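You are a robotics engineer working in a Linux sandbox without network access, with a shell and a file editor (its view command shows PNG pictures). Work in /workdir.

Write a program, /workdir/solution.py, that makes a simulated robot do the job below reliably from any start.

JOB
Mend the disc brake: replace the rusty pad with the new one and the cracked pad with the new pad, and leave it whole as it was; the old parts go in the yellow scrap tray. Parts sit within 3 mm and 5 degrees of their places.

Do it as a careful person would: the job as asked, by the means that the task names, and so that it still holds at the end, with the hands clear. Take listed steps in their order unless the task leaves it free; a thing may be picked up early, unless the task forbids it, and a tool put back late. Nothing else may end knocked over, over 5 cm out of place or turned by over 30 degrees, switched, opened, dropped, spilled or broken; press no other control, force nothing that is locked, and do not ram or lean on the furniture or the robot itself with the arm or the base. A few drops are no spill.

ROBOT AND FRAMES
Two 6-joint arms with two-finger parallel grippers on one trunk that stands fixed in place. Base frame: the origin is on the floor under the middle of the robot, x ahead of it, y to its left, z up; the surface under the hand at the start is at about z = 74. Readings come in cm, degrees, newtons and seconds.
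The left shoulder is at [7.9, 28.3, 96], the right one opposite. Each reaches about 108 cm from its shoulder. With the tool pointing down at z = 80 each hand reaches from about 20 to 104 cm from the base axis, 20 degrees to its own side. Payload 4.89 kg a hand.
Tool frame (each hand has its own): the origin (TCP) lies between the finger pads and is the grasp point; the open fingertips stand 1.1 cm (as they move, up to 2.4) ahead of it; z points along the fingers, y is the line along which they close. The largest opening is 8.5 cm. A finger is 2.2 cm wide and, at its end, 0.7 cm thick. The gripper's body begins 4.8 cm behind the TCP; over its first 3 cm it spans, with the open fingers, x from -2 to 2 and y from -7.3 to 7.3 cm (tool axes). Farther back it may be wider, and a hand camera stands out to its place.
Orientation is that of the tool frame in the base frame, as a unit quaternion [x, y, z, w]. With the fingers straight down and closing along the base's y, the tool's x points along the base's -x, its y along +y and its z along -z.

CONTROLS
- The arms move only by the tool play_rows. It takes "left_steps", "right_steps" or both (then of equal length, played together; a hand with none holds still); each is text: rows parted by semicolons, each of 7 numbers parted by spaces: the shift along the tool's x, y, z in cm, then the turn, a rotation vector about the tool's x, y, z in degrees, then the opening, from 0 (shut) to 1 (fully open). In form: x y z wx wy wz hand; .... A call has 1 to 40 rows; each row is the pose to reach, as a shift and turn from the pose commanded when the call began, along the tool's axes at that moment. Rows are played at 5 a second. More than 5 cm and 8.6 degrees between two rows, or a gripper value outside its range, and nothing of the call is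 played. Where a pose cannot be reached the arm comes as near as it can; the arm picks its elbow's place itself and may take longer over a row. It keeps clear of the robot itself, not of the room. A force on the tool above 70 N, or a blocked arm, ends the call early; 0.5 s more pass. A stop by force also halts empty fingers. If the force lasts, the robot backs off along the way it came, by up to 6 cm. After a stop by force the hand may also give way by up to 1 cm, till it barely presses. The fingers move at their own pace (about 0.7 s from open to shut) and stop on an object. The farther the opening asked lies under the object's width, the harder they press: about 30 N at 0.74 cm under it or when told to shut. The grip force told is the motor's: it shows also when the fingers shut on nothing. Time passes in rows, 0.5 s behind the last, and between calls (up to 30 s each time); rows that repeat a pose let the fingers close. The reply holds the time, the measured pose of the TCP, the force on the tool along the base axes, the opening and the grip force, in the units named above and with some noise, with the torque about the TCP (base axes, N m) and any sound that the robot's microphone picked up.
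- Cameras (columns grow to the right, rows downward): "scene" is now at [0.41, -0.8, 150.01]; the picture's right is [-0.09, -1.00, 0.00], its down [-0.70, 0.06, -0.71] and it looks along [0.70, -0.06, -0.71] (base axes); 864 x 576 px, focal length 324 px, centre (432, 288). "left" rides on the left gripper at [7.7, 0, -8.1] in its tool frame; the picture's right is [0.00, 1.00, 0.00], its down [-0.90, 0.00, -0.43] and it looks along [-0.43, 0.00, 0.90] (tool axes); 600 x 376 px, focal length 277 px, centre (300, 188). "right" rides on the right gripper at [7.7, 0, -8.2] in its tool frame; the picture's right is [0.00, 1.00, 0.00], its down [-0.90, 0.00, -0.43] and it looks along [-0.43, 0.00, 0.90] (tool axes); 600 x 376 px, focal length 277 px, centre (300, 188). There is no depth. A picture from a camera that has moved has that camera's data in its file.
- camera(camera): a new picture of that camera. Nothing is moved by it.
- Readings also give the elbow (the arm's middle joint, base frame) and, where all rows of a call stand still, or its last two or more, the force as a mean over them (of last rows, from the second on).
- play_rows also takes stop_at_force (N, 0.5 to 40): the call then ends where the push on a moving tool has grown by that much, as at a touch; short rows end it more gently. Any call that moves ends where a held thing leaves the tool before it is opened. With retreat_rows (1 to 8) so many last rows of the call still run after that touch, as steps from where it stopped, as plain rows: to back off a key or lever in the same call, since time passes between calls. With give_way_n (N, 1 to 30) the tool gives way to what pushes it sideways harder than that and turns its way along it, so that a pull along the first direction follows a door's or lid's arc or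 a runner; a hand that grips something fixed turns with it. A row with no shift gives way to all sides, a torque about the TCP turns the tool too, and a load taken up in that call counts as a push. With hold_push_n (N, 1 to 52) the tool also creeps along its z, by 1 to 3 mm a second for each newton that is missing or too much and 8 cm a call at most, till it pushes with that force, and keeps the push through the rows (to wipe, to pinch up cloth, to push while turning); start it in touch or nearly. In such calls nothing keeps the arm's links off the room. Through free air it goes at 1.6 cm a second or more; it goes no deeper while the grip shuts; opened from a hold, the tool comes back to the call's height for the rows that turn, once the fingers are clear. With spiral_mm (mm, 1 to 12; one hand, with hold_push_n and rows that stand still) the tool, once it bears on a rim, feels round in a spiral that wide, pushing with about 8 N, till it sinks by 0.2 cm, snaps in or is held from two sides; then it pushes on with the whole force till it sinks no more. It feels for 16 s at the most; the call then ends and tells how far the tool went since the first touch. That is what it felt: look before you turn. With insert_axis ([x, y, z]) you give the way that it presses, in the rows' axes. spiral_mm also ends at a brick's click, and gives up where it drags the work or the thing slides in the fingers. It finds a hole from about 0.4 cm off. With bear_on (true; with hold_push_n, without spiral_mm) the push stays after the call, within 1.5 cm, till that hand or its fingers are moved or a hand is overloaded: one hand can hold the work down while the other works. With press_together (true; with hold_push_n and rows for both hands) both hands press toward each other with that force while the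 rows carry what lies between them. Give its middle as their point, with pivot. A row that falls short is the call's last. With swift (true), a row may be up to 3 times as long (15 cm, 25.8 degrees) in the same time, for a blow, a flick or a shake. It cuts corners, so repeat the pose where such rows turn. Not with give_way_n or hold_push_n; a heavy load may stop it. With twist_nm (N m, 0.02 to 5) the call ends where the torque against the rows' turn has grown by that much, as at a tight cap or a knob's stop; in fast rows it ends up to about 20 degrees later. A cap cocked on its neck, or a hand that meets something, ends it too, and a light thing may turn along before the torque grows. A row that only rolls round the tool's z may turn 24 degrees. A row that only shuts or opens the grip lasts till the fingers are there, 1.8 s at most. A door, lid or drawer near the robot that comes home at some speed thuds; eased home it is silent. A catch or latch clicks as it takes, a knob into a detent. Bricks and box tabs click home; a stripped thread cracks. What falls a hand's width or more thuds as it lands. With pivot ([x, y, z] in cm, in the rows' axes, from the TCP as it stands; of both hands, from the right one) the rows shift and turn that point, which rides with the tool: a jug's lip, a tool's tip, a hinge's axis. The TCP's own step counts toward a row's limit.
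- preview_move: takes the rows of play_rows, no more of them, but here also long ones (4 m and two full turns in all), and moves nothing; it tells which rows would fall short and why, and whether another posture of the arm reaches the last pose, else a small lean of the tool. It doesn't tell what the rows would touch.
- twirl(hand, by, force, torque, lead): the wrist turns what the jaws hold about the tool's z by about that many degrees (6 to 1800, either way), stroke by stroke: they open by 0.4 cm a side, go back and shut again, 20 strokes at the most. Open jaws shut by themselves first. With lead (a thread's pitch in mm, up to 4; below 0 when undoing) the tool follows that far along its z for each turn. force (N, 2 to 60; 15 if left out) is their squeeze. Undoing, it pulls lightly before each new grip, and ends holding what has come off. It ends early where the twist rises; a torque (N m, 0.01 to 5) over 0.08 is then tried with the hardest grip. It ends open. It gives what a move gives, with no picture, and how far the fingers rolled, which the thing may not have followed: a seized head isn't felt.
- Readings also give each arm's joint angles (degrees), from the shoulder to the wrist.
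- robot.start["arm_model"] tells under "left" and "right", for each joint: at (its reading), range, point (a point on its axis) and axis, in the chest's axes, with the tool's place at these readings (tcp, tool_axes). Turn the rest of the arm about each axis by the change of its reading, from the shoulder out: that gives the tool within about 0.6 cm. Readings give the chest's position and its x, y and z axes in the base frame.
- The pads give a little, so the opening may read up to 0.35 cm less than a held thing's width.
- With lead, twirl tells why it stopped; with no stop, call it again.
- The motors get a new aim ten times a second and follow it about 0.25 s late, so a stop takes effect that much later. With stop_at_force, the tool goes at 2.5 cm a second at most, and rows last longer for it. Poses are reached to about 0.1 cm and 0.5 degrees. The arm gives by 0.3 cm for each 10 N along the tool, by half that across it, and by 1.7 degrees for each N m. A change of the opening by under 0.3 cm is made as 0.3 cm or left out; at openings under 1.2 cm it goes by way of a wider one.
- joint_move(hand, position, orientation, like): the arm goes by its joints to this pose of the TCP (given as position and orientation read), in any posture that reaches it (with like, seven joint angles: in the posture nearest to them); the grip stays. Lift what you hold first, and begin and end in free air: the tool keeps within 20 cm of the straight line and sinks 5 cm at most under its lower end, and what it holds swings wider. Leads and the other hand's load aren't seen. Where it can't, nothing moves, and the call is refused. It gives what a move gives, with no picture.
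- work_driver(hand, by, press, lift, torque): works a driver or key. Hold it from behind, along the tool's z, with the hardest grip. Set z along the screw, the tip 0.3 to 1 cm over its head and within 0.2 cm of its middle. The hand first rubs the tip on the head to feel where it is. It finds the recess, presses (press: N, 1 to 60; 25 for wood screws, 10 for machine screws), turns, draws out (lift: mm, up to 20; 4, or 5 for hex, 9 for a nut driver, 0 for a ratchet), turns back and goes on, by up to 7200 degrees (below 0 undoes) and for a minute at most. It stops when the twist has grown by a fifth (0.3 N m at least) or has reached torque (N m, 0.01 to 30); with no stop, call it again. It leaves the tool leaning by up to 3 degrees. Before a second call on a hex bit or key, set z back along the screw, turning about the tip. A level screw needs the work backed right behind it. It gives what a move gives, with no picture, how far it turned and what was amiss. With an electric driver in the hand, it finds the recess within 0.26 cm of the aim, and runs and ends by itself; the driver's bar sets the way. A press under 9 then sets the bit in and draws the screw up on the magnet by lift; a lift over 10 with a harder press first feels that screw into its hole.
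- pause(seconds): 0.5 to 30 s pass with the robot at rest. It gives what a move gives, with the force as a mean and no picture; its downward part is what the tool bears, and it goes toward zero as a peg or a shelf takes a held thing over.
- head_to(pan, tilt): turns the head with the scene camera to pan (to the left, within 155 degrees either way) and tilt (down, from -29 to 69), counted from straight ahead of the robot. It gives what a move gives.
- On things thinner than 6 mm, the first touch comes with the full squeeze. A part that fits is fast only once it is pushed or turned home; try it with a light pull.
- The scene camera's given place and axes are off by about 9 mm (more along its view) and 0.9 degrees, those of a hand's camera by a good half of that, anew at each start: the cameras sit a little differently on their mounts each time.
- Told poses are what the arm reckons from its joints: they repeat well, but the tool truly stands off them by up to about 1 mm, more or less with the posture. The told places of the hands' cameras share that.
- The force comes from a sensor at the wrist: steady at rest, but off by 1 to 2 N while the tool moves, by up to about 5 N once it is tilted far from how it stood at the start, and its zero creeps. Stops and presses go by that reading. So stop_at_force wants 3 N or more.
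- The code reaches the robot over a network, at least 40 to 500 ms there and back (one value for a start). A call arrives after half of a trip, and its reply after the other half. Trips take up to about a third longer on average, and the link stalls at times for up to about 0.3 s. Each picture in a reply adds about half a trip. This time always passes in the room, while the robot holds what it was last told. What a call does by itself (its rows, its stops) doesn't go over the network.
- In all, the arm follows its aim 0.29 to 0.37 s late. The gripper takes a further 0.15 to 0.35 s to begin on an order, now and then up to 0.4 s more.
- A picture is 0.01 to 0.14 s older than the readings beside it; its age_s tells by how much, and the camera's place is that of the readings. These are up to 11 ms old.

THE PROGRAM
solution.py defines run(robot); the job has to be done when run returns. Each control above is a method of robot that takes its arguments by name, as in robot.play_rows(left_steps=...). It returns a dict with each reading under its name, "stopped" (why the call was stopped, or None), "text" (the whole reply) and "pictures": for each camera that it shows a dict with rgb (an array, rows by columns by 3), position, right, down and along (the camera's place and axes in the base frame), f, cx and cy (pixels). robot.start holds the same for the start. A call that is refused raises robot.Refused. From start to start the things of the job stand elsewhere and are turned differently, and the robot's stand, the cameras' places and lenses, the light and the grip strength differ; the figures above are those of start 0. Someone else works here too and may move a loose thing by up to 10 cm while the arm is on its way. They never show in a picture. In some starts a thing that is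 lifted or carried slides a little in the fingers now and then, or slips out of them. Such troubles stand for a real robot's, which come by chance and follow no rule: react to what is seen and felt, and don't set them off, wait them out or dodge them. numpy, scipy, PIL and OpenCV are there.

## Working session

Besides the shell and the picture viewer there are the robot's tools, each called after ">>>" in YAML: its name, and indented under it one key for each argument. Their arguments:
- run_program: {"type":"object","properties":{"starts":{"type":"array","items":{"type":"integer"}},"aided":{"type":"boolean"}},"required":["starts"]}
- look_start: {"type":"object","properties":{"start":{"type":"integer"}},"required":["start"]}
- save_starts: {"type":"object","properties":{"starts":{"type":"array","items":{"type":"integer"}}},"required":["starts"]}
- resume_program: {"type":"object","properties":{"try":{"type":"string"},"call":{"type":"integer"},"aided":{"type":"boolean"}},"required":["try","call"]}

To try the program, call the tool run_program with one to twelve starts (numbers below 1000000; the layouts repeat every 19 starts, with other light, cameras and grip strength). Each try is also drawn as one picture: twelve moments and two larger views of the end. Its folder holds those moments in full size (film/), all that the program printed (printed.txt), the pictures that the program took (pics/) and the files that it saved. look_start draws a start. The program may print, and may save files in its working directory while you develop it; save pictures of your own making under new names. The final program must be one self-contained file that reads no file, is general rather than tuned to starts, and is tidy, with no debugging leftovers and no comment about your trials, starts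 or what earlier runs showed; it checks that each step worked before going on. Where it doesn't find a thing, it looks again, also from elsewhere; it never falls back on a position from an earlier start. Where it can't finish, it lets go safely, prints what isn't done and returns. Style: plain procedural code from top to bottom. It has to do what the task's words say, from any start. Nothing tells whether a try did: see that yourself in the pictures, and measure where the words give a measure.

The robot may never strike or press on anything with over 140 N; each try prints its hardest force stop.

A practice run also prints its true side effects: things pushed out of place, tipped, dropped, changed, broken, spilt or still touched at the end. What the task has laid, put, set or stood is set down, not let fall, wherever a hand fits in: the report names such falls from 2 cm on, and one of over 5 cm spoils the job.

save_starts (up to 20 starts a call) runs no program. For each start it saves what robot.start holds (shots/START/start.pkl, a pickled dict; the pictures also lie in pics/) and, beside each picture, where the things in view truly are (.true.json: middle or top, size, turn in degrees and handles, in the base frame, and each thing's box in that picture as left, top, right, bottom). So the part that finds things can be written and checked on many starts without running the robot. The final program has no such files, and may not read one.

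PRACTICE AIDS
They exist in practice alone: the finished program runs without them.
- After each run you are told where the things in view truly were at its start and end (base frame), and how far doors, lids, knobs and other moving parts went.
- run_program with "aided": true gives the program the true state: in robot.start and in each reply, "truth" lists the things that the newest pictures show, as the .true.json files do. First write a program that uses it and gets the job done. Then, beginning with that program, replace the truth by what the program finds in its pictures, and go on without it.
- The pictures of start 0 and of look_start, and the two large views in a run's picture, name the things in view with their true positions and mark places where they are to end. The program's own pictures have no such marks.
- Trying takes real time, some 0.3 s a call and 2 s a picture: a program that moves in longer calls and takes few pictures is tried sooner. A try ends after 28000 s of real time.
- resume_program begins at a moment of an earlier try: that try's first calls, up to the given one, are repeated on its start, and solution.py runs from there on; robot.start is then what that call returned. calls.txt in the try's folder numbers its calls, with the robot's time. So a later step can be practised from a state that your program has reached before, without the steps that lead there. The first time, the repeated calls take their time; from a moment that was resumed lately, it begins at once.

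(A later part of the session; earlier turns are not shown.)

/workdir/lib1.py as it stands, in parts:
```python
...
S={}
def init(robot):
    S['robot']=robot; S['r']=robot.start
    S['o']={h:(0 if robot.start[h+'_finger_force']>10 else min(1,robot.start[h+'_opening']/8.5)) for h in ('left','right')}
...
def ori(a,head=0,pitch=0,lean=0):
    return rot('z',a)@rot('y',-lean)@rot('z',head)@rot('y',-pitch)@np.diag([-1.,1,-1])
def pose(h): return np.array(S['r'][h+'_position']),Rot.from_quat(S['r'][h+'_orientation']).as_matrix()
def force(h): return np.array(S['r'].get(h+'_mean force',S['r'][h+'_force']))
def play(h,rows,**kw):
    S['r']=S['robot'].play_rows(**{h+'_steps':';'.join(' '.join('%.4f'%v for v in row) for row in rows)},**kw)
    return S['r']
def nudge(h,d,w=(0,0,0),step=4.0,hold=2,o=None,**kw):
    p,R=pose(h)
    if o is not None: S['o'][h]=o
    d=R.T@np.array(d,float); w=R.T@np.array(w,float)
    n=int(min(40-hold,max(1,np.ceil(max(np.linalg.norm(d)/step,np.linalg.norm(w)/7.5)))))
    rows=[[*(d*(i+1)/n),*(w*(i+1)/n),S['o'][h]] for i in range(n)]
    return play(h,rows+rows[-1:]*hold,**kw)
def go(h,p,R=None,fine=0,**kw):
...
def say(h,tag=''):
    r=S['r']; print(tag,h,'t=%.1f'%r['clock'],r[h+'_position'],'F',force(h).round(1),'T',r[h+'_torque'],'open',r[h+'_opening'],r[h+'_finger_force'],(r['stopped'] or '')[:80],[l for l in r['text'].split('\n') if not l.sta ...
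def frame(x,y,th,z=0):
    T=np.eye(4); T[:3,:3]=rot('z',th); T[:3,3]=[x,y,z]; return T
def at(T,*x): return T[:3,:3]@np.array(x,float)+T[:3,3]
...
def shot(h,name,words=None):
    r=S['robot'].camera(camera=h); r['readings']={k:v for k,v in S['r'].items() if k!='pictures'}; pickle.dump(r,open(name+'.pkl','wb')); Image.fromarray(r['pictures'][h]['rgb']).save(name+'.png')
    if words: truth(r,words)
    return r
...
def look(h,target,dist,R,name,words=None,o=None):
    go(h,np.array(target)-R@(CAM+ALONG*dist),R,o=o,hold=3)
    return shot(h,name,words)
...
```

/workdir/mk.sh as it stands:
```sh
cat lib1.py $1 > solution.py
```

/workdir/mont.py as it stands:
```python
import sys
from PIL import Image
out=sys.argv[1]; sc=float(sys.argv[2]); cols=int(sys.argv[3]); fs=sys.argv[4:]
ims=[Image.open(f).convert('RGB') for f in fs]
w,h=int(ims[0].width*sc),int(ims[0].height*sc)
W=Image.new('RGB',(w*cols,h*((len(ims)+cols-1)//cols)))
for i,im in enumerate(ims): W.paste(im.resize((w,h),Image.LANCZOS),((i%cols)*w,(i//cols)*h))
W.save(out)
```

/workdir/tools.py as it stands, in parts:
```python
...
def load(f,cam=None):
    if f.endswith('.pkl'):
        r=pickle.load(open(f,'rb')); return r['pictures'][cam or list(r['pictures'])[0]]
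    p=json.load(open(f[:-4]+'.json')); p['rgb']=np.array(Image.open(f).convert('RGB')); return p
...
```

View /workdir/v/a.png

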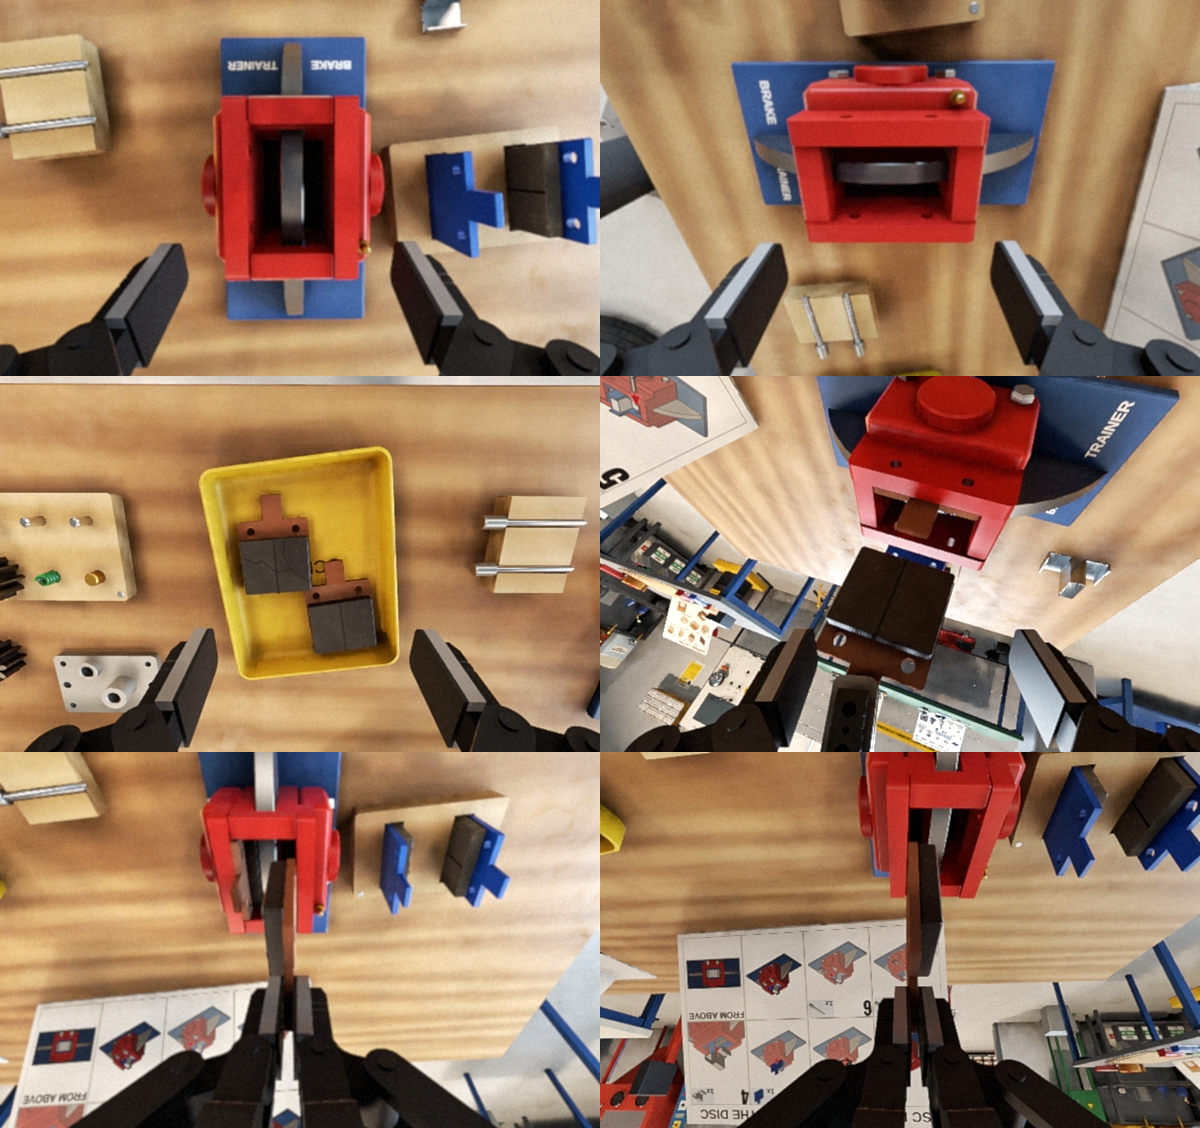

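```bash
cd /workdir && cat >> lib1.py <<'EOF'
def padgrip(P,pitch):
    R=P[:3,:3]@ori(0,0,pitch); s,c=np.sin(np.radians(pitch)),np.cos(np.radians(pitch))
    ahead=(1.2-.25-1.1*s)/c
    return at(P,0,0,1.2)-R[:,2]*(2.4-ahead),R
def hold(T,a):
    RL=ori(a,-90,20,15)
    tip=at(T,-3.87,1.2,83.3); pl=tip-RL@np.array([1.1,0,2.4])
    go('left',pl+[0,0,8],RL,o=0)
    go('left',pl+[0,0,1])
    nudge('left',[0,0,-2],step=.3,stop_at_force=5,hold=0)
    play('left',[[0]*7]*10,hold_push_n=40,bear_on=True,insert_axis=list(RL.T@[0,0,-1.])); say('left','press')
EOF
cat > e8.py <<'EOF'
def run(robot):
    init(robot)
    T,a=frame(79.25,14.05,-6),-6; C=T[:3,:3]; h='left'
    for side in (-1,1):
        P=frame(81.5,27.5+side*3.35,0,81.1)
        p,R=padgrip(P,15)
        go(h,p+[0,0,10],R,o=.22); go(h,p+[0,0,3],R,fine=1)
        shot(h,'r%d'%side,['new'])
        go(h,p,R,step=.5,stop_at_force=5); say(h)
        nudge(h,[0,0,0],o=0,hold=5); say(h,'grip')
        shot(h,'g%d'%side,['new'])
        nudge(h,[0,0,4],step=.5); say(h,'lift')
        nudge(h,[0,0,7]); 
        for du in ((0,) if side<0 else (.3,-.3,-.2,.2,.1,-.1,0)):
            p,R=padgrip(T@frame(du,side*1.53,0,83.3),15)
            go(h,p+[0,0,7.2],R,fine=1,hold=4); say(h,'over')
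            if du==0: shot(h,'o%d'%side,['new','cal'])
            nudge(h,[0,0,-1.5],step=.15,stop_at_force=3,hold=3); say(h,'enter %g'%du)
            print('   z',pose(h)[0][2]-p[2])
            if du: nudge(h,[0,0,1.5])
        nudge(h,C@[0,side*.6,0],step=.05,stop_at_force=3,hold=0); say(h,'wall'); print(C.T@(pose(h)[0]-p))
        shot(h,'w%d'%side,['new','cal'])
        p,R=padgrip(T@frame(0,side*1.83,0,83.3),15)
        go(h,p+[0,0,5.6],R,fine=1); say(h)
        go(h,p+[0,0,-.5],R,step=.3,stop_at_force=5,hold=0); say(h,'down');print(C.T@(pose(h)[0]-p))
        shot(h,'d%d'%side,['new','cal'])
        nudge(h,[0,0,0],o=.22,hold=5)
        nudge(h,[0,0,4],step=1)
        shot(h,'u%d'%side,['new','cal'])
        nudge(h,[0,0,6])
EOF
sh mk.sh e8.py
```

```text
(no output)
```

>>> resume_program:
  try: "011_start0"
  call: 158
  aided: true

```text
start 0: the program ran to its end; ended at 437 s after 69 calls; force stops 0; side effects: none; picture: runs/012_start0/film.png
truly, at the start (base frame, cm): red brake caliper middle [79.2, 14.1, 78.6], turned 84.0 degrees; new pad middle [81.5, 30.4, 78.9], turned 90.0 degrees; new pad middle [81.5, 24.6, 78.9], turned -90.0 degrees; pad spring middle [79.2, 14.1, 83.4], turned -96.0 degrees; pad pin middle [77.2, 13.5, 82.4], turned -96.0 degrees; pad pin middle [81.1, 13.1, 82.4], turned -96.0 degrees; rusty pad middle [79.4, 15.4, 81.1], turned 84.0 degrees; cracked pad middle [79.1, 12.7, 81.1], turned -96.0 degrees; yellow scrap tray top [73.6, -23.2, 74.4], turned -83.0 degrees; yellow scrap tray middle [73.6, -23.2, 75.5], turned -83.0 degrees; dowel pin middle [69.0, -42.0, 75.9], turned -90.0 degrees; relief plunger middle [74.0, -42.0, 75.6], turned -90.0 degrees; dowel pin middle [69.0, -46.0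, 75.9], turned -90.0 degrees; relief spring middle [74.0, -46.0, 75.8], turned -90.0 degrees; idler spindle middle [69.0, -50.5, 76.2], turned -90.0 degrees; drive gear middle [74.0, -50.5, 78.2], turned -90.0 degrees
truly, at the end (base frame, cm): red brake caliper middle [79.3, 14.0, 78.6], turned -131.0 degrees; new pad middle [80.5, 15.2, 85.3], turned 86.0 degrees; new pad middle [80.3, 12.8, 85.5], turned -97.0 degrees; pad spring middle [66.1, 27.0, 75.6], turned -90.0 degrees; pad pin middle [68.9, -4.2, 75.9], turned 0.0 degrees; pad pin middle [73.0, -4.3, 75.9], turned 0.0 degrees; rusty pad middle [76.9, -20.1, 75.1], turned -175.0 degrees; cracked pad middle [71.1, -26.1, 75.1], turned -132.0 degrees; yellow scrap tray top [73.4, -23.3, 74.4], turned -83.0 degrees; dowel pin middle [69.0, -42.0, 75.9], turned -90.0 degrees; yellow scrap tray middle [73.4, -23.3, 75.5], turned -83.0 degrees; dowel pin middle [69.0, -46.0, 75.9], turned -90.0 degrees; relief plunger middle [74.0, -42.0, 75.6], turned -90.0 degrees; relief spring middle [74.0, -46.0, 75.8], turned -90.0 degrees; idler spindle middle [69.0, -50.5, 76.2], turned -90.0 degrees; drive gear middle [74.0, -50.5, 78.2], turned -90.0 degrees
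0.0] open 0.45 27.7 stopped in row 10 (left hand): the force on the tool changed by as much as was a []
   z 6.307077067293477
over left t=395.6 [79.2, 15.59, 93.35] F [-0.1 -0.  -2. ] T [0.03, 0.05, -0.01] open 0.45 27.6  []
enter 0.2 left t=398.3 [79.16, 15.58, 92.43] F [ 0.2 -0.5 -1.7] T [0.09, 0.05, 0.03] open 0.45 27.2 stopped in row 10 (left hand): the force on the tool changed by as much as was a []
   z 6.27707706729349
over left t=403.5 [79.11, 15.63, 93.37] F [ 0.  -0.2 -1.5] T [0.09, 0.0, 0.0] open 0.45 27.5  []
enter 0.1 left t=405.9 [79.1, 15.65, 92.47] F [-0.2 -0.6 -1. ] T [0.1, 0.02, 0.04] open 0.45 26.7 stopped in row 9 (left hand): the force on the tool changed by as much as was as []
   z 6.317077067293482
over left t=411.1 [78.81, 15.6, 93.36] F [ 0.3 -0.3 -1.5] T [0.03, 0.05, 0.01] open 0.45 27.6  []
enter -0.1 left t=413.6 [78.87, 15.62, 92.48] F [ 0.3  0.3 -1.1] T [-0.01, 0.07, -0.02] open 0.45 27.6 stopped in row 9 (left hand): the force on the tool changed by as much as was as []
   z 6.327077067293487
over left t=418.8 [79.03, 15.6, 93.41] F [-0.1  0.2 -1.5] T [0.01, -0.02, 0.0] open 0.45 27.4  []
      red brake caliper [79.3, 14.0, 78.6] 87.0 90; new pad [79.3, 15.1, 88.4] 84.0 0; new pad [80.3, 12.8, 85.5] -97.0 34
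enter 0 left t=421.8 [79.02, 15.62, 92.45] F [ 0.1  0.3 -0.8] T [-0.03, 0.11, -0.01] open 0.45 27.5 stopped in row 10 (left hand): the force on the tool changed by as much as was a []
   z 6.297077067293486
wall left t=425.2 [79.03, 16.09, 92.46] F [-0.6 -1.6 -2.3] T [-0.12, 0.01, 0.0] open 0.45 27.6 stopped in row 12 (left hand): the force on the tool changed by as much as was a []
[0.01086648 0.4758284  6.30707707]
      red brake caliper [79.3, 14.0, 78.6] -100.0 90; new pad [79.3, 15.5, 87.5] 84.0 1; new pad [80.3, 12.8, 85.5] -97.0 34
SHORT left [0.28 0.02 0.54]
 left t=428.6 [79.28, 15.94, 92.29] F [ 6.6  1.1 17.9] T [-0.01, -0.02, -0.01] open 0.45 27.6  []
STOP left stopped in row 3 (left hand): the force on the tool changed by as much as was asked; the c
down left t=429.9 [79.33, 15.95, 92.1] F [-0.4  0.1 -1.1] T [0.01, -0.01, -0.02] open 0.45 26.8 stopped in row 3 (left hand): the force on the tool changed by as much as was as []
[0.32385704 0.06795388 5.94707707]
      red brake caliper [79.3, 14.0, 78.6] 86.0 90; new pad [79.4, 15.4, 87.2] 84.0 5; new pad [80.3, 12.8, 85.5] -97.0 34
      red brake caliper [79.3, 14.0, 78.6] -131.0 90; new pad [80.5, 15.2, 85.3] 86.0 40; new pad [80.3, 12.8, 85.5] -97.0 34
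```

```bash
cd /workdir && head -c 5000 runs/012_start0/printed.txt; cd runs/012_start0; python ../../mont.py ../../v/a.png 1 2 r-1.png g-1.png o-1.png w-1.png d-1.png u-1.png
```

```text
      new pad [81.5, 30.4, 78.9] 90.0 0; new pad [81.5, 24.6, 78.9] -90.0 0
 left t=322.4 [81.05, 24.07, 83.97] F [-0.  -0.3  0.8] T [0.03, 0.01, 0.01] open 1.83 0.1  []
grip left t=325.0 [81.04, 24.07, 83.97] F [-0.3 -0.1  1. ] T [0.0, 0.04, 0.0] open 0.45 27.4  []
      new pad [81.5, 30.4, 78.9] 90.0 0; new pad [81.5, 24.6, 79.0] -90.0 0
lift left t=328.2 [81.06, 24.11, 87.92] F [-0.3 -0.3 -1.7] T [0.04, -0.01, -0.01] open 0.45 27.4  []
over left t=334.0 [78.67, 12.56, 93.33] F [-0.1  0.2 -1.5] T [-0.03, 0.04, 0.0] open 0.45 27.3  []
      red brake caliper [79.3, 14.0, 78.6] 87.0 90; new pad [81.5, 30.4, 78.9] 90.0 0; new pad [79.2, 13.0, 88.3] -96.0 0
enter 0 left t=336.9 [78.6, 12.64, 92.45] F [-0.3  0.3 -1.3] T [-0.05, 0.02, -0.02] open 0.45 27.1 stopped in row 9 (left hand): the force on the tool changed by as much as was as []
   z 6.297077067293486
wall left t=340.2 [78.6, 12.07, 92.45] F [-0.1  1.5 -1.9] T [0.16, 0.05, -0.05] open 0.45 27.4  []
[ 3.42649025e-03 -5.07096854e-01  6.29707707e+00]
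      red brake caliper [79.3, 14.0, 78.6] 87.0 90; new pad [81.5, 30.4, 78.9] 90.0 0; new pad [79.1, 12.5, 87.4] -96.0 1
SHORT left [ 0.24 -0.06  0.52]
 left t=343.5 [78.86, 12.22, 92.27] F [ 6.1 -1.8 18.3] T [-0.03, -0.04, 0.03] open 0.45 27.8  []
STOP left stopped in row 3 (left hand): the force on the tool changed by as much as was asked; the c
down left t=344.9 [78.99, 12.17, 92.12] F [-0.5  0.1 -0.8] T [0.06, -0.02, 0.01] open 0.45 27.0 stopped in row 3 (left hand): the force on the tool changed by as much as was as []
[ 0.38083718 -0.06687856  5.96707707]
      red brake caliper [79.3, 14.0, 78.6] 89.0 90; new pad [81.5, 30.4, 78.9] 90.0 0; new pad [79.3, 12.6, 87.3] -96.0 5
      red brake caliper [79.3, 14.0, 78.6] 87.0 90; new pad [81.5, 30.4, 78.9] 90.0 0; new pad [80.3, 12.8, 85.5] -97.0 34
      new pad [81.5, 30.4, 78.9] 90.0 0; new pad [80.3, 12.8, 85.5] -97.0 34
 left t=360.3 [81.14, 30.86, 83.97] F [ 0.1 -0.1  0.6] T [-0.02, 0.01, 0.0] open 1.89 0.0  []
grip left t=363.0 [81.13, 30.87, 83.97] F [-0.   0.1  0.8] T [-0.01, 0.0, 0.0] open 0.45 27.7  []
      new pad [81.5, 30.4, 79.0] 90.0 0; new pad [80.3, 12.8, 85.5] -97.0 34
lift left t=366.2 [81.12, 30.78, 87.99] F [-0.  -0.4 -1.9] T [0.12, 0.05, 0.03] open 0.45 27.6  []
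over left t=372.1 [79.28, 15.57, 93.41] F [-0.5  0.3 -1.7] T [-0.02, -0.07, 0.0] open 0.45 27.3  []
enter 0.3 left t=374.7 [79.34, 15.57, 92.46] F [ 0.2  0.  -1.3] T [0.03, 0.07, 0.02] open 0.45 27.4 stopped in row 9 (left hand): the force on the tool changed by as much as was as []
   z 6.307077067293477
over left t=380.0 [78.69, 15.6, 93.4] F [ 0.2 -0.3 -1.2] T [0.06, 0.08, 0.02] open 0.45 27.6  []
enter -0.3 left t=382.7 [78.7, 15.68, 92.46] F [-0.1 -0.3 -1.3] T [0.05, 0.01, 0.01] open 0.45 27.9 stopped in row 10 (left hand): the force on the tool changed by as much as was a []
   z 6.307077067293477
over left t=387.9 [78.72, 15.59, 93.34] F [-0.1  0.1 -1.3] T [0.03, -0.01, 0.01] open 0.45 27.3  []
enter -0.2 left t=390.5 [78.81, 15.69, 92.46] F [-0.7  0.1 -1.3] T [0.0, -0.05, 0.0] open 0.45 27.7 stopped in row 10 (left hand): the force on the tool changed by as much as was a []
   z 6.307077067293477
over left t=395.6 [79.2, 15.59, 93.35] F [-0.1 -0.  -2. ] T [0.03, 0.05, -0.01] open 0.45 27.6  []
enter 0.2 left t=398.3 [79.16, 15.58, 92.43] F [ 0.2 -0.5 -1.7] T [0.09, 0.05, 0.03] open 0.45 27.2 stopped in row 10 (left hand): the force on the tool changed by as much as was a []
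   z 6.27707706729349
over left t=403.5 [79.11, 15.63, 93.37] F [ 0.  -0.2 -1.5] T [0.09, 0.0, 0.0] open 0.45 27.5  []
enter 0.1 left t=405.9 [79.1, 15.65, 92.47] F [-0.2 -0.6 -1. ] T [0.1, 0.02, 0.04] open 0.45 26.7 stopped in row 9 (left hand): the force on the tool changed by as much as was as []
   z 6.317077067293482
over left t=411.1 [78.81, 15.6, 93.36] F [ 0.3 -0.3 -1.5] T [0.03, 0.05, 0.01] open 0.45 27.6  []
enter -0.1 left t=413.6 [78.87, 15.62, 92.48] F [ 0.3  0.3 -1.1] T [-0.01, 0.07, -0.02] open 0.45 27.6 stopped in row 9 (left hand): the force on the tool changed by as much as was as []
   z 6.327077067293487
over left t=418.8 [79.03, 15.6, 93.41] F [-0.1  0.2 -1.5] T [0.01, -0.02, 0.0] open 0.45 27.4  []
      red brake caliper [79.3, 14.0, 78.6] 87.0 90; new pad [79.3, 15.1, 88.4] 84.0 0; new pad [80.3, 12.8, 85.5] -97.0 34
enter 0 left t=421.8 [79.02, 15.62, 92.45] F [ 0.1  0.3 -0.8] T [-0.03, 0.11, -0.01] open 0.45 27.5 stopped in row 10 (left hand): the force on the tool changed by as much as was a []
   z 6.297077067293486
wall left t=425.2 [79.03, 16.09, 92.46] F [-0.6 -1.6 -2.3] T [-0.12, 0.01, 0.0] open 0.45 27.6 stopped in row 12 (left hand): the force on the tool changed by as much as was a []
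[0.01086648 0.4758284  6.30707707]
      red brake caliper [79.3, 14.0, 78.6] -100.0 90; new pad [79.3, 15.5, 87.5] 84.0 1; new pad [80.3, 12.8, 85.5] -97.0 34
SHORT left [0.28 0.02 0.54]
 left t=428.6 [79.28, 15.94, 92.29] F [ 6.6  1.1 17.9] T [-0.01, -0.02, -0.01] open 0.45 27.6
```

View /workdir/v/a.png

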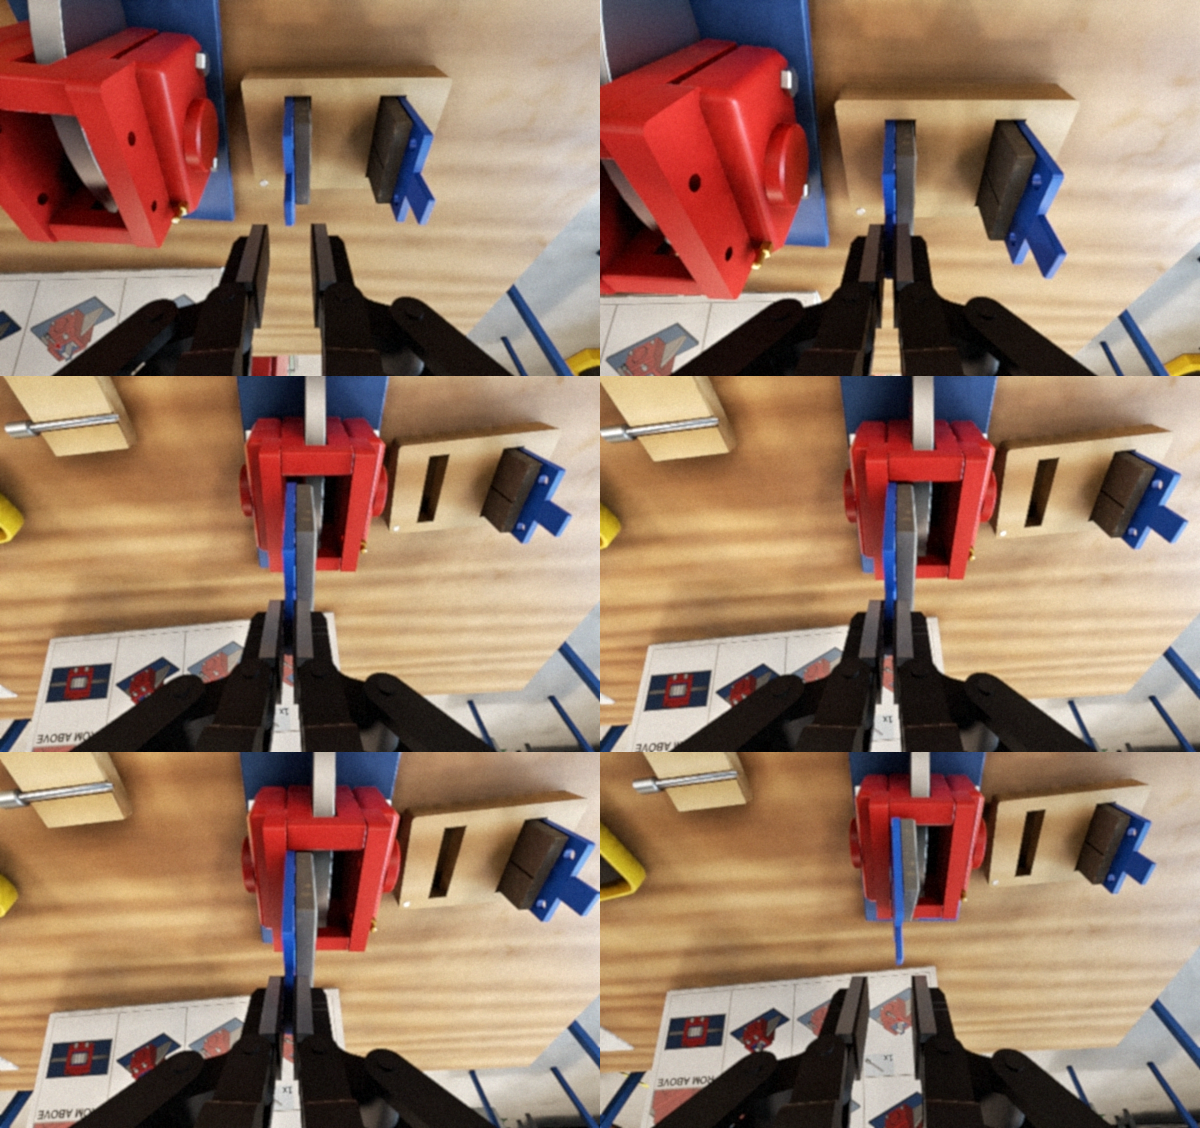

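```bash
cd /workdir && python -c "
import json
t=json.load(open('shots/0/pics/000_scene.true.json'))
t=t.get('things',t) if isinstance(t,dict) else t
for x in t[:11]: print(x)
"
cat >> lib1.py <<'EOF'
def edgegrip(P,pitch,head=-90):
    R=P[:3,:3]@ori(0,head,pitch); s,c=np.sin(np.radians(pitch)),np.cos(np.radians(pitch))
    ahead=(1.2-.25-1.1*s)/c
    return at(P,0,0,1.2)-R[:,2]*(2.35-ahead),R
EOF
cat > e8.py <<'EOF'
def run(robot):
    init(robot)
    T,a=frame(79.3,14.03,-6),-6; C=T[:3,:3]; h='left'
    for side in (-1,):
        P=frame(81.5,27.5+side*3.35,0,81.1)
        p,R=edgegrip(P,15)
        go(h,p+[0,0,12],R,o=.38); go(h,p+[0,0,3],R,fine=1)
        shot(h,'r%d'%side,['new'])
        go(h,p,R,step=.5,stop_at_force=5); say(h)
        nudge(h,[0,0,0],o=0,hold=5); say(h,'grip')
        shot(h,'g%d'%side,['new'])
        nudge(h,[0,0,4],step=.5); say(h,'lift')
        nudge(h,[0,0,7]); 
        p0,R=edgegrip(T@frame(0,side*1.53,0,83.3),15)
        go(h,p0+[0,0,7.0],R,fine=1,hold=4)
        shot(h,'o%d'%side,['new','cal'])
        for du in (0,.06,.12,.18,.24,.3,.36,-.06,-.12,-.18):
            p=p0+C@[du,0,0]
            go(h,p+[0,0,6.8],R,fine=2,hold=4)
            r=nudge(h,[0,0,-1.2],step=.08,stop_at_force=3,hold=3)
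            print(du,(C.T@(pose(h)[0]-p0)).round(2),force(h),r['left_torque'])
            if not r['stopped']: break
            nudge(h,[0,0,.6])
        shot(h,'w%d'%side,['new','cal'])
        for sg in (1,-1):
            q=pose(h)[0]
            for k in range(1,7):
                go(h,q+C@[sg*k*.05,0,0],R,hold=5); print((C.T@(pose(h)[0]-p0)).round(2),(C.T@force(h)).round(1))
                if abs((C.T@force(h))[0])>3: break
            go(h,q,R,hold=4)
EOF
sh mk.sh e8.py
```

```text
{'name': 'red brake caliper', 'centre': [79.2, 14.1, 78.6], 'size': [9.3, 22.4, 11.2], 'yaw': 84.0, 'tilt': 90, 'foot_top_z': [74.0, 83.3], 'box': [339, 255, 384, 311]}
{'name': 'new pad', 'centre': [81.5, 30.4, 78.9], 'size': [1.4, 6.2, 8.7], 'yaw': 90.0, 'tilt': 0, 'foot_top_z': [74.6, 83.3], 'box': [304, 260, 316, 285]}
{'name': 'new pad', 'centre': [81.5, 24.6, 78.9], 'size': [1.4, 6.2, 8.7], 'yaw': -90.0, 'tilt': 0, 'foot_top_z': [74.6, 83.3], 'box': [325, 259, 334, 284]}
{'name': 'pad spring', 'centre': [79.2, 14.1, 83.4], 'size': [3.0, 5.6, 3.2], 'yaw': -96.0, 'tilt': 0, 'foot_top_z': [81.8, 85.0], 'box': [353, 258, 364, 272]}
{'name': 'pad pin', 'centre': [77.2, 13.5, 82.4], 'size': [1.2, 1.2, 8.7], 'yaw': -96.0, 'tilt': 90, 'foot_top_z': [81.8, 83.0], 'box': [353, 269, 375, 273]}
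{'name': 'pad pin', 'centre': [81.1, 13.1, 82.4], 'size': [1.2, 1.2, 8.7], 'yaw': -96.0, 'tilt': 90, 'foot_top_z': [81.8, 83.0]}
{'name': 'rusty pad', 'centre': [79.4, 15.4, 81.1], 'size': [1.4, 6.2, 8.7], 'yaw': 84.0, 'tilt': 0, 'foot_top_z': [76.8, 85.5], 'box': [350, 257, 354, 272]}
{'name': 'cracked pad', 'centre': [79.1, 12.7, 81.1], 'size': [1.4, 6.2, 8.7], 'yaw': -96.0, 'tilt': 0, 'foot_top_z': [76.8, 85.5], 'box': [363, 257, 367, 272]}
{'name': 'yellow scrap tray', 'top': [73.6, -23.2, 74.4], 'size': [13.2, 17.2], 'yaw': -83.0}
{'name': 'yellow scrap tray', 'centre': [73.6, -23.2, 75.5], 'size': [15.0, 19.0, 3.0], 'yaw': -83.0, 'tilt': 0, 'foot_top_z': [74.0, 77.0], 'box': [449, 263, 511, 314]}
{'name': 'dowel pin', 'centre': [69.0, -42.0, 75.9], 'size': [0.8, 0.8, 2.4], 'yaw': -90.0, 'tilt': 0, 'foot_top_z': [74.7, 77.1]}
```

>>> resume_program:
  try: "011_start0"
  call: 158
  aided: true

```text
start 0: the program ran to its end; ended at 365 s after 27 calls; force stops 0; side effects: bp pad r is still touched; picture: runs/013_start0/film.png
truly, at the start (base frame, cm): red brake caliper middle [79.2, 14.1, 78.6], turned 84.0 degrees; new pad middle [81.5, 30.4, 78.9], turned 90.0 degrees; new pad middle [81.5, 24.6, 78.9], turned -90.0 degrees; pad spring middle [79.2, 14.1, 83.4], turned -96.0 degrees; pad pin middle [77.2, 13.5, 82.4], turned -96.0 degrees; pad pin middle [81.1, 13.1, 82.4], turned -96.0 degrees; rusty pad middle [79.4, 15.4, 81.1], turned 84.0 degrees; cracked pad middle [79.1, 12.7, 81.1], turned -96.0 degrees; yellow scrap tray top [73.6, -23.2, 74.4], turned -83.0 degrees; yellow scrap tray middle [73.6, -23.2, 75.5], turned -83.0 degrees; dowel pin middle [69.0, -42.0, 75.9], turned -90.0 degrees; relief plunger middle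 [74.0, -42.0, 75.6], turned -90.0 degrees; dowel pin middle [69.0, -46.0, 75.9], turned -90.0 degrees; relief spring middle [74.0, -46.0, 75.8], turned -90.0 degrees; idler spindle middle [69.0, -50.5, 76.2], turned -90.0 degrees; drive gear middle [74.0, -50.5, 78.2], turned -90.0 degrees
truly, at the end (base frame, cm): red brake caliper middle [79.3, 14.0, 78.6], turned 29.0 degrees; new pad middle [81.5, 30.4, 78.9], turned 90.0 degrees; new pad middle [79.2, 12.8, 86.7], turned -96.0 degrees; pad spring middle [66.1, 27.0, 75.6], turned -90.0 degrees; pad pin middle [68.9, -4.2, 75.9], turned 0.0 degrees; pad pin middle [73.0, -4.3, 75.9], turned 0.0 degrees; rusty pad middle [76.9, -20.1, 75.1], turned -175.0 degrees; cracked pad middle [71.1, -26.1, 75.1], turned -132.0 degrees; yellow scrap tray top [73.4, -23.3, 74.4], turned -83.0 degrees; dowel pin middle [69.0, -42.0, 75.9], turned -90.0 degrees; yellow scrap tray middle [73.4, -23.3, 75.5], turned -83.0 degrees; dowel pin middle [69.0, -46.0, 75.9], turned -90.0 degrees; relief plunger middle [74.0, -42.0, 75.6], turned -90.0 degrees; brake leaflet middle [109.5, -5.2, 87.3], turned -88.0 degrees; relief spring middle [74.0, -46.0, 75.8], turned -90.0 degrees; idler spindle middle [69.0, -50.5, 76.2], turned -90.0 degrees
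      new pad [81.5, 30.4, 78.9] 90.0 0; new pad [81.5, 24.6, 78.9] -90.0 0
 left t=322.2 [81.47, 24.61, 83.94] F [ 0.2 -0.   0.2] T [0.02, 0.04, 0.0] open 3.21 0.0  []
grip left t=324.9 [81.48, 24.61, 83.94] F [ 0.4 -0.2  0.3] T [0.07, 0.01, 0.01] open 1.8 29.5  []
      new pad [81.5, 30.4, 78.9] 90.0 0; new pad [81.5, 24.6, 79.0] -90.0 0
lift left t=328.1 [81.45, 24.57, 87.89] F [ 0.   0.2 -1.9] T [0.02, -0.01, 0.01] open 1.8 30.2  []
      red brake caliper [79.3, 14.0, 78.6] 87.0 90; new pad [81.5, 30.4, 78.9] 90.0 0; new pad [79.2, 12.9, 88.1] -96.0 0
0 [0.02 0.01 5.55] [ 0.35 -0.22 -1.63] [0.04, 0.07, -0.02]
      red brake caliper [79.3, 14.0, 78.6] -135.0 90; new pad [81.5, 30.4, 78.9] 90.0 0; new pad [79.3, 12.9, 86.7] -96.0 0
[0.03 0.01 5.59] [-0.2  0.2 -1.4]
[0.08 0.02 5.5 ] [-0.7 -0.1 -2. ]
[0.11 0.06 5.55] [-3.   1.  -1.9]
[ 0.04 -0.05  5.54] [-1.9  0.8 -1.6]
[ 0.04 -0.03  5.61] [-0.3  0.8 -1.9]
[-0.04 -0.07  5.6 ] [ 1.   0.8 -2.1]
[-0.08 -0.08  5.63] [ 2.6  1.1 -2.6]
[-0.14 -0.1   5.66] [ 4.3  0.5 -2.5]
```

```bash
cd /workdir
cat > e8.py <<'EOF'
def tq(h): return np.array(S['r'][h+'_torque'])
def run(robot):
    init(robot)
    T,a=frame(79.3,14.03,-6),-6; C=T[:3,:3]; h='left'
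    for side in (1,-1):
        P=frame(81.5,27.5+side*3.35,0,81.1)
        p,R=edgegrip(P,15)
        go(h,p+[0,0,12],R,o=.38); go(h,p+[0,0,3],R,fine=1)
        go(h,p,R,step=.5,stop_at_force=5)
        nudge(h,[0,0,0],o=0,hold=5); say(h,'grip')
        nudge(h,[0,0,4],step=.5); nudge(h,[0,0,7]); 
        p0,R=edgegrip(T@frame(0,side*1.83,0,83.3),15)
        du=.2*side
        for k in range(6):
            p=p0+C@[du,-side*.3,0]
            go(h,p+[0,0,6.8],R,fine=2,hold=4); f0,t0=force(h),tq(h)
            if k==0: shot(h,'o%d'%side,['new'])
            go(h,p+[0,0,6.05],R,step=.1,hold=5)
            f,t=C.T@(force(h)-f0),C.T@(tq(h)-t0)
            print(du,(C.T@(pose(h)[0]-p0)).round(2),f.round(1),t.round(2))
            if f[2]<2: break
            du+=.07*np.sign(t[1])
            nudge(h,[0,0,.7])
        for d in ([du,-side*.3,5.6],[du,side*.15,5.6],[du,side*.15,4.5],[du,side*.05,3.5],[du,side*.03,2],[du,side*.03,.5],[du,side*.03,-.3]):
            r=go(h,p0+C@d,R,step=.15,stop_at_force=5,hold=4)
            print((C.T@(pose(h)[0]-p0)).round(2),(C.T@(force(h)-f0)).round(1),(C.T@(tq(h)-t0)).round(2))
        shot(h,'d%d'%side,['new','cal'])
        nudge(h,[0,0,0],o=.38,hold=5)
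        nudge(h,[0,0,4],step=1)
        shot(h,'u%d'%side,['new','cal'])
        nudge(h,[0,0,6])
    look('left',at(T,0,0,83),12,ori(a,0,-22),'pads',['new'],o=.4)
    nudge(h,[0,0,6])
    R=ori(0,-90)
    go(h,np.array([66,27,92.]),R); go(h,np.array([66,27,81.]),R,fine=1)
    shot(h,'s0',['spring'])
    go(h,np.array([66,27,78.08]),R,step=.5,stop_at_force=5)
    nudge(h,[0,0,0],o=0,hold=5); say(h,'grip')
    nudge(h,[0,0,14])
    R=ori(a,-90,0); p=at(T,0,0,85.85)
    go(h,p+[0,0,6],R); go(h,p+[0,0,4.2],R,fine=2)
    shot(h,'s1',['spring'])
    go(h,p+[0,0,-.3],R,step=.15,stop_at_force=3,hold=0); say(h,'down');print((C.T@(pose(h)[0]-p)).round(2))
    shot(h,'s2',['spring','new'])
EOF
sh mk.sh e8.py
```

```text
(no output)
```

>>> resume_program:
  try: "011_start0"
  call: 158
  aided: true

```text
start 0: the program ran to its end; ended at 497 s after 90 calls; force stops 0; side effects: bp spring is still touched; picture: runs/014_start0/film.png
truly, at the start (base frame, cm): red brake caliper middle [79.2, 14.1, 78.6], turned 84.0 degrees; new pad middle [81.5, 30.4, 78.9], turned 90.0 degrees; new pad middle [81.5, 24.6, 78.9], turned -90.0 degrees; pad spring middle [79.2, 14.1, 83.4], turned -96.0 degrees; pad pin middle [77.2, 13.5, 82.4], turned -96.0 degrees; pad pin middle [81.1, 13.1, 82.4], turned -96.0 degrees; rusty pad middle [79.4, 15.4, 81.1], turned 84.0 degrees; cracked pad middle [79.1, 12.7, 81.1], turned -96.0 degrees; yellow scrap tray top [73.6, -23.2, 74.4], turned -83.0 degrees; yellow scrap tray middle [73.6, -23.2, 75.5], turned -83.0 degrees; dowel pin middle [69.0, -42.0, 75.9], turned -90.0 degrees; relief plunger middle [74.0, -42.0, 75.6], turned -90.0 degrees; dowel pin middle [69.0, -46.0, 75.9], turned -90.0 degrees; relief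 spring middle [74.0, -46.0, 75.8], turned -90.0 degrees; idler spindle middle [69.0, -50.5, 76.2], turned -90.0 degrees; drive gear middle [74.0, -50.5, 78.2], turned -90.0 degrees
truly, at the end (base frame, cm): red brake caliper middle [79.3, 14.0, 78.6], turned -119.0 degrees; new pad middle [79.5, 15.4, 81.1], turned 84.0 degrees; new pad middle [94.0, 19.1, 75.3], turned 174.0 degrees; pad spring middle [79.3, 14.0, 83.4], turned -96.0 degrees; pad pin middle [68.9, -4.2, 75.9], turned 0.0 degrees; pad pin middle [73.0, -4.3, 75.9], turned 0.0 degrees; rusty pad middle [76.9, -20.1, 75.1], turned -175.0 degrees; cracked pad middle [71.1, -26.1, 75.1], turned -132.0 degrees; yellow scrap tray top [73.4, -23.3, 74.4], turned -83.0 degrees; dowel pin middle [69.0, -42.0, 75.9], turned -90.0 degrees; yellow scrap tray middle [73.4, -23.3, 75.5], turned -83.0 degrees; dowel pin middle [69.0, -46.0, 75.9], turned -90.0 degrees; relief plunger middle [74.0, -42.0, 75.6], turned -90.0 degrees; brake leaflet middle [109.5, -5.2, 87.3], turned -88.0 degrees; relief spring middle [74.0, -46.0, 75.8], turned -90.0 degrees; idler spindle middle [69.0, -50.5, 76.2], turned -90.0 degrees
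 -96.0 90; new pad [79.5, 15.4, 81.1] 84.0 0; new pad [81.5, 24.6, 78.9] -90.0 0
grip left t=429.6 [81.45, 24.66, 83.98] F [0.7 0.4 0.6] T [0.03, 0.0, 0.0] open 1.8 29.8  []
      new pad [79.5, 15.3, 81.2] 84.0 1; new pad [79.2, 14.6, 88.7] -96.0 36
-0.2 [-0.29  0.3   6.07] [ 1.  -1.1  0.2] [-0.15 -0.02 -0.01]
STOP left stopped in row 6 (left hand): the force on the tool changed by as much as was asked; the c
[-0.18  0.31  5.79] [0.4 0.1 2.5] [-0.22 -0.02 -0.02]
STOP left stopped in row 4 (left hand): the force on the tool changed by as much as was asked; the c
[-0.15  0.22  5.86] [ 1.  -2.1 -0.5] [-0.15 -0.07 -0.03]
STOP left stopped in row 4 (left hand): the force on the tool changed by as much as was asked; the c
[-0.2   0.3   5.74] [ 1.5 -1.1 -1.7] [-0.26 -0.01 -0.03]
STOP left stopped in row 4 (left hand): the force on the tool changed by as much as was asked; the c
[-0.18  0.3   5.73] [ 1.2 -1.4 -1.5] [-0.14 -0.09 -0.03]
STOP left stopped in row 4 (left hand): the force on the tool changed by as much as was asked; the c
[-0.19  0.26  5.77] [ 0.7 -1.4 -0.4] [-0.23 -0.05 -0.03]
STOP left stopped in row 5 (left hand): the force on the tool changed by as much as was asked; the c
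[-0.16  0.36  5.63] [ 0.7 -0.1 -0.8] [-0.02 -0.07 -0.01]
STOP left stopped in row 4 (left hand): the force on the tool changed by as much as was asked; the c
[-0.14  0.34  5.58] [ 0.9  0.7 -1. ] [-0.12 -0.01  0.  ]
      red brake caliper [79.3, 14.0, 78.6] 85.0 90; new pad [79.5, 15.3, 81.2] 84.0 1; new pad [79.3, 14.9, 87.8] -96.0 43
      red brake caliper [79.3, 14.0, 78.6] -116.0 90; new pad [79.5, 15.4, 81.1] 84.0 0; new pad [94.0, 19.1, 75.3] 174.0 95
SHORT left [-0.17 -0.18  1.17]
      new pad [79.5, 15.4, 81.1] 84.0 0; new pad [94.0, 19.1, 75.3] 174.0 95
      pad spring [66.1, 27.0, 75.6] -90.0 0; relief spring [74.0, -46.0, 75.8] -90.0 0
grip left t=480.2 [66.0, 27.04, 78.07] F [-0.1 -0.2  0.3] T [0.07, 0.04, -0.01] open 1.41 29.8  []
      pad spring [79.3, 13.9, 87.6] -96.0 0; relief spring [74.0, -46.0, 75.8] -90.0 0
STOP left stopped in row 30 (left hand): the force on the tool changed by as much as was asked; the 
down left t=496.4 [79.29, 14.04, 85.88] F [0.5 0.1 1. ] T [0.02, 0.03, 0.0] open 1.41 30.1 stopped in row 30 (left hand): the force on the tool changed by as much as was a []
[-0.01  0.01  0.03]
      new pad [79.5, 15.4, 81.1] 84.0 0; new pad [94.0, 19.1, 75.3] 174.0 95; pad spring [79.3, 14.0, 83.4] -96.0 0; relief spring [74.0, -46.0, 75.8] -90.0 0
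```

```bash
cd /workdir && head -22 runs/014_start0/printed.txt
python - <<'EOF'
s=open('e8.py').read()
s=s.replace("nudge(h,[0,0,4],step=.5); nudge(h,[0,0,7]); ","nudge(h,[0,0,4],step=.5); nudge(h,[0,0,9]); ")
s=s.replace("        du=.2*side\n","        du=.2*side; go(h,p0+[0,0,10.5],R)\n").replace("for side in (1,-1)","for side in (-1,1)")
s+='''    nudge(h,[0,0,0],o=.33,hold=5); nudge(h,[0,0,6],step=1)
    shot(h,'s3',['pad spring','new'])
    hold(T,a)
'''
s=s.replace("    look('left',at(T,0,0,83),12,ori(a,0,-22),'pads',['new'],o=.4)\n","    look('left',at(T,0,0,83),15,ori(a,0,-22),'pads',['new'],o=.4)\n")
open('e8.py','w').write(s)
EOF
sh mk.sh e8.py
```

```text
grip left t=324.7 [81.47, 31.38, 83.91] F [0.5 0.1 0.3] T [0.08, 0.05, 0.02] open 1.8 30.2  []
      new pad [79.6, 14.9, 87.9] 84.0 0; new pad [81.5, 24.6, 78.9] -90.0 0
0.2 [ 0.18 -0.3   6.31] [-1.6 -0.   6.2] [ 0.09 -0.01  0.  ]
0.13 [ 0.14 -0.3   6.29] [-1.2 -0.3  5.9] [0.07 0.02 0.02]
0.2 [ 0.2  -0.23  6.31] [-1.3 -0.1  5.6] [ 0.02 -0.05  0.01]
0.13 [ 0.12 -0.26  6.32] [-1.8  0.   5.9] [-0.03 -0.04  0.01]
0.06 [ 0.01 -0.3   6.27] [-1.5  0.2  4.5] [-0.03 -0.13  0.03]
-0.010000000000000009 [-0.02 -0.31  6.04] [-0.4  0.1  0.6] [-0.02 -0.08  0.03]
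[ 0.02 -0.24  5.65] [0.3 0.1 0.4] [ 0.02  0.   -0.02]
[0.01 0.11 5.6 ] [-0.2  0.   1. ] [ 0.06 -0.01  0.01]
[-0.07  0.15  4.47] [0.3 0.1 0.7] [ 0.05 -0.05  0.03]
[-0.04  0.08  3.55] [-0.2  0.   1.2] [0.04 0.   0.01]
[0.04 0.04 1.98] [0.4 0.8 1.4] [ 0.18  0.07 -0.03]
[0.03 0.05 0.49] [0.7 0.4 1. ] [ 0.07  0.08 -0.05]
STOP left stopped in row 8 (left hand): the force on the tool changed by as much as was asked; the c
[-0.03  0.04  0.05] [0.3 1.3 5.9] [ 0.08  0.06 -0.05]
      red brake caliper [79.3, 14.0, 78.6] 88.0 90; new pad [79.4, 15.3, 81.2] 84.0 1; new pad [81.5, 24.6, 78.9] -90.0 0
      red brake caliper [79.3, 14.0, 78.6] -96.0 90; new pad [79.5, 15.4, 81.1] 84.0 0; new pad [81.5, 24.6, 78.9] -90.0 0
grip left t=429.6 [81.45, 24.66, 83.98] F [0.7 0.4 0.6] T [0.03, 0.0, 0.0] open 1.8 29.8  []
      new pad [79.5, 15.3, 81.2] 84.0 1; new pad [79.2, 14.6, 88.7] -96.0 36
-0.2 [-0.29  0.3   6.07] [ 1.  -1.1  0.2] [-0.15 -0.02 -0.01]
STOP left stopped in row 6 (left hand): the force on the tool changed by as much as was asked; the c
```

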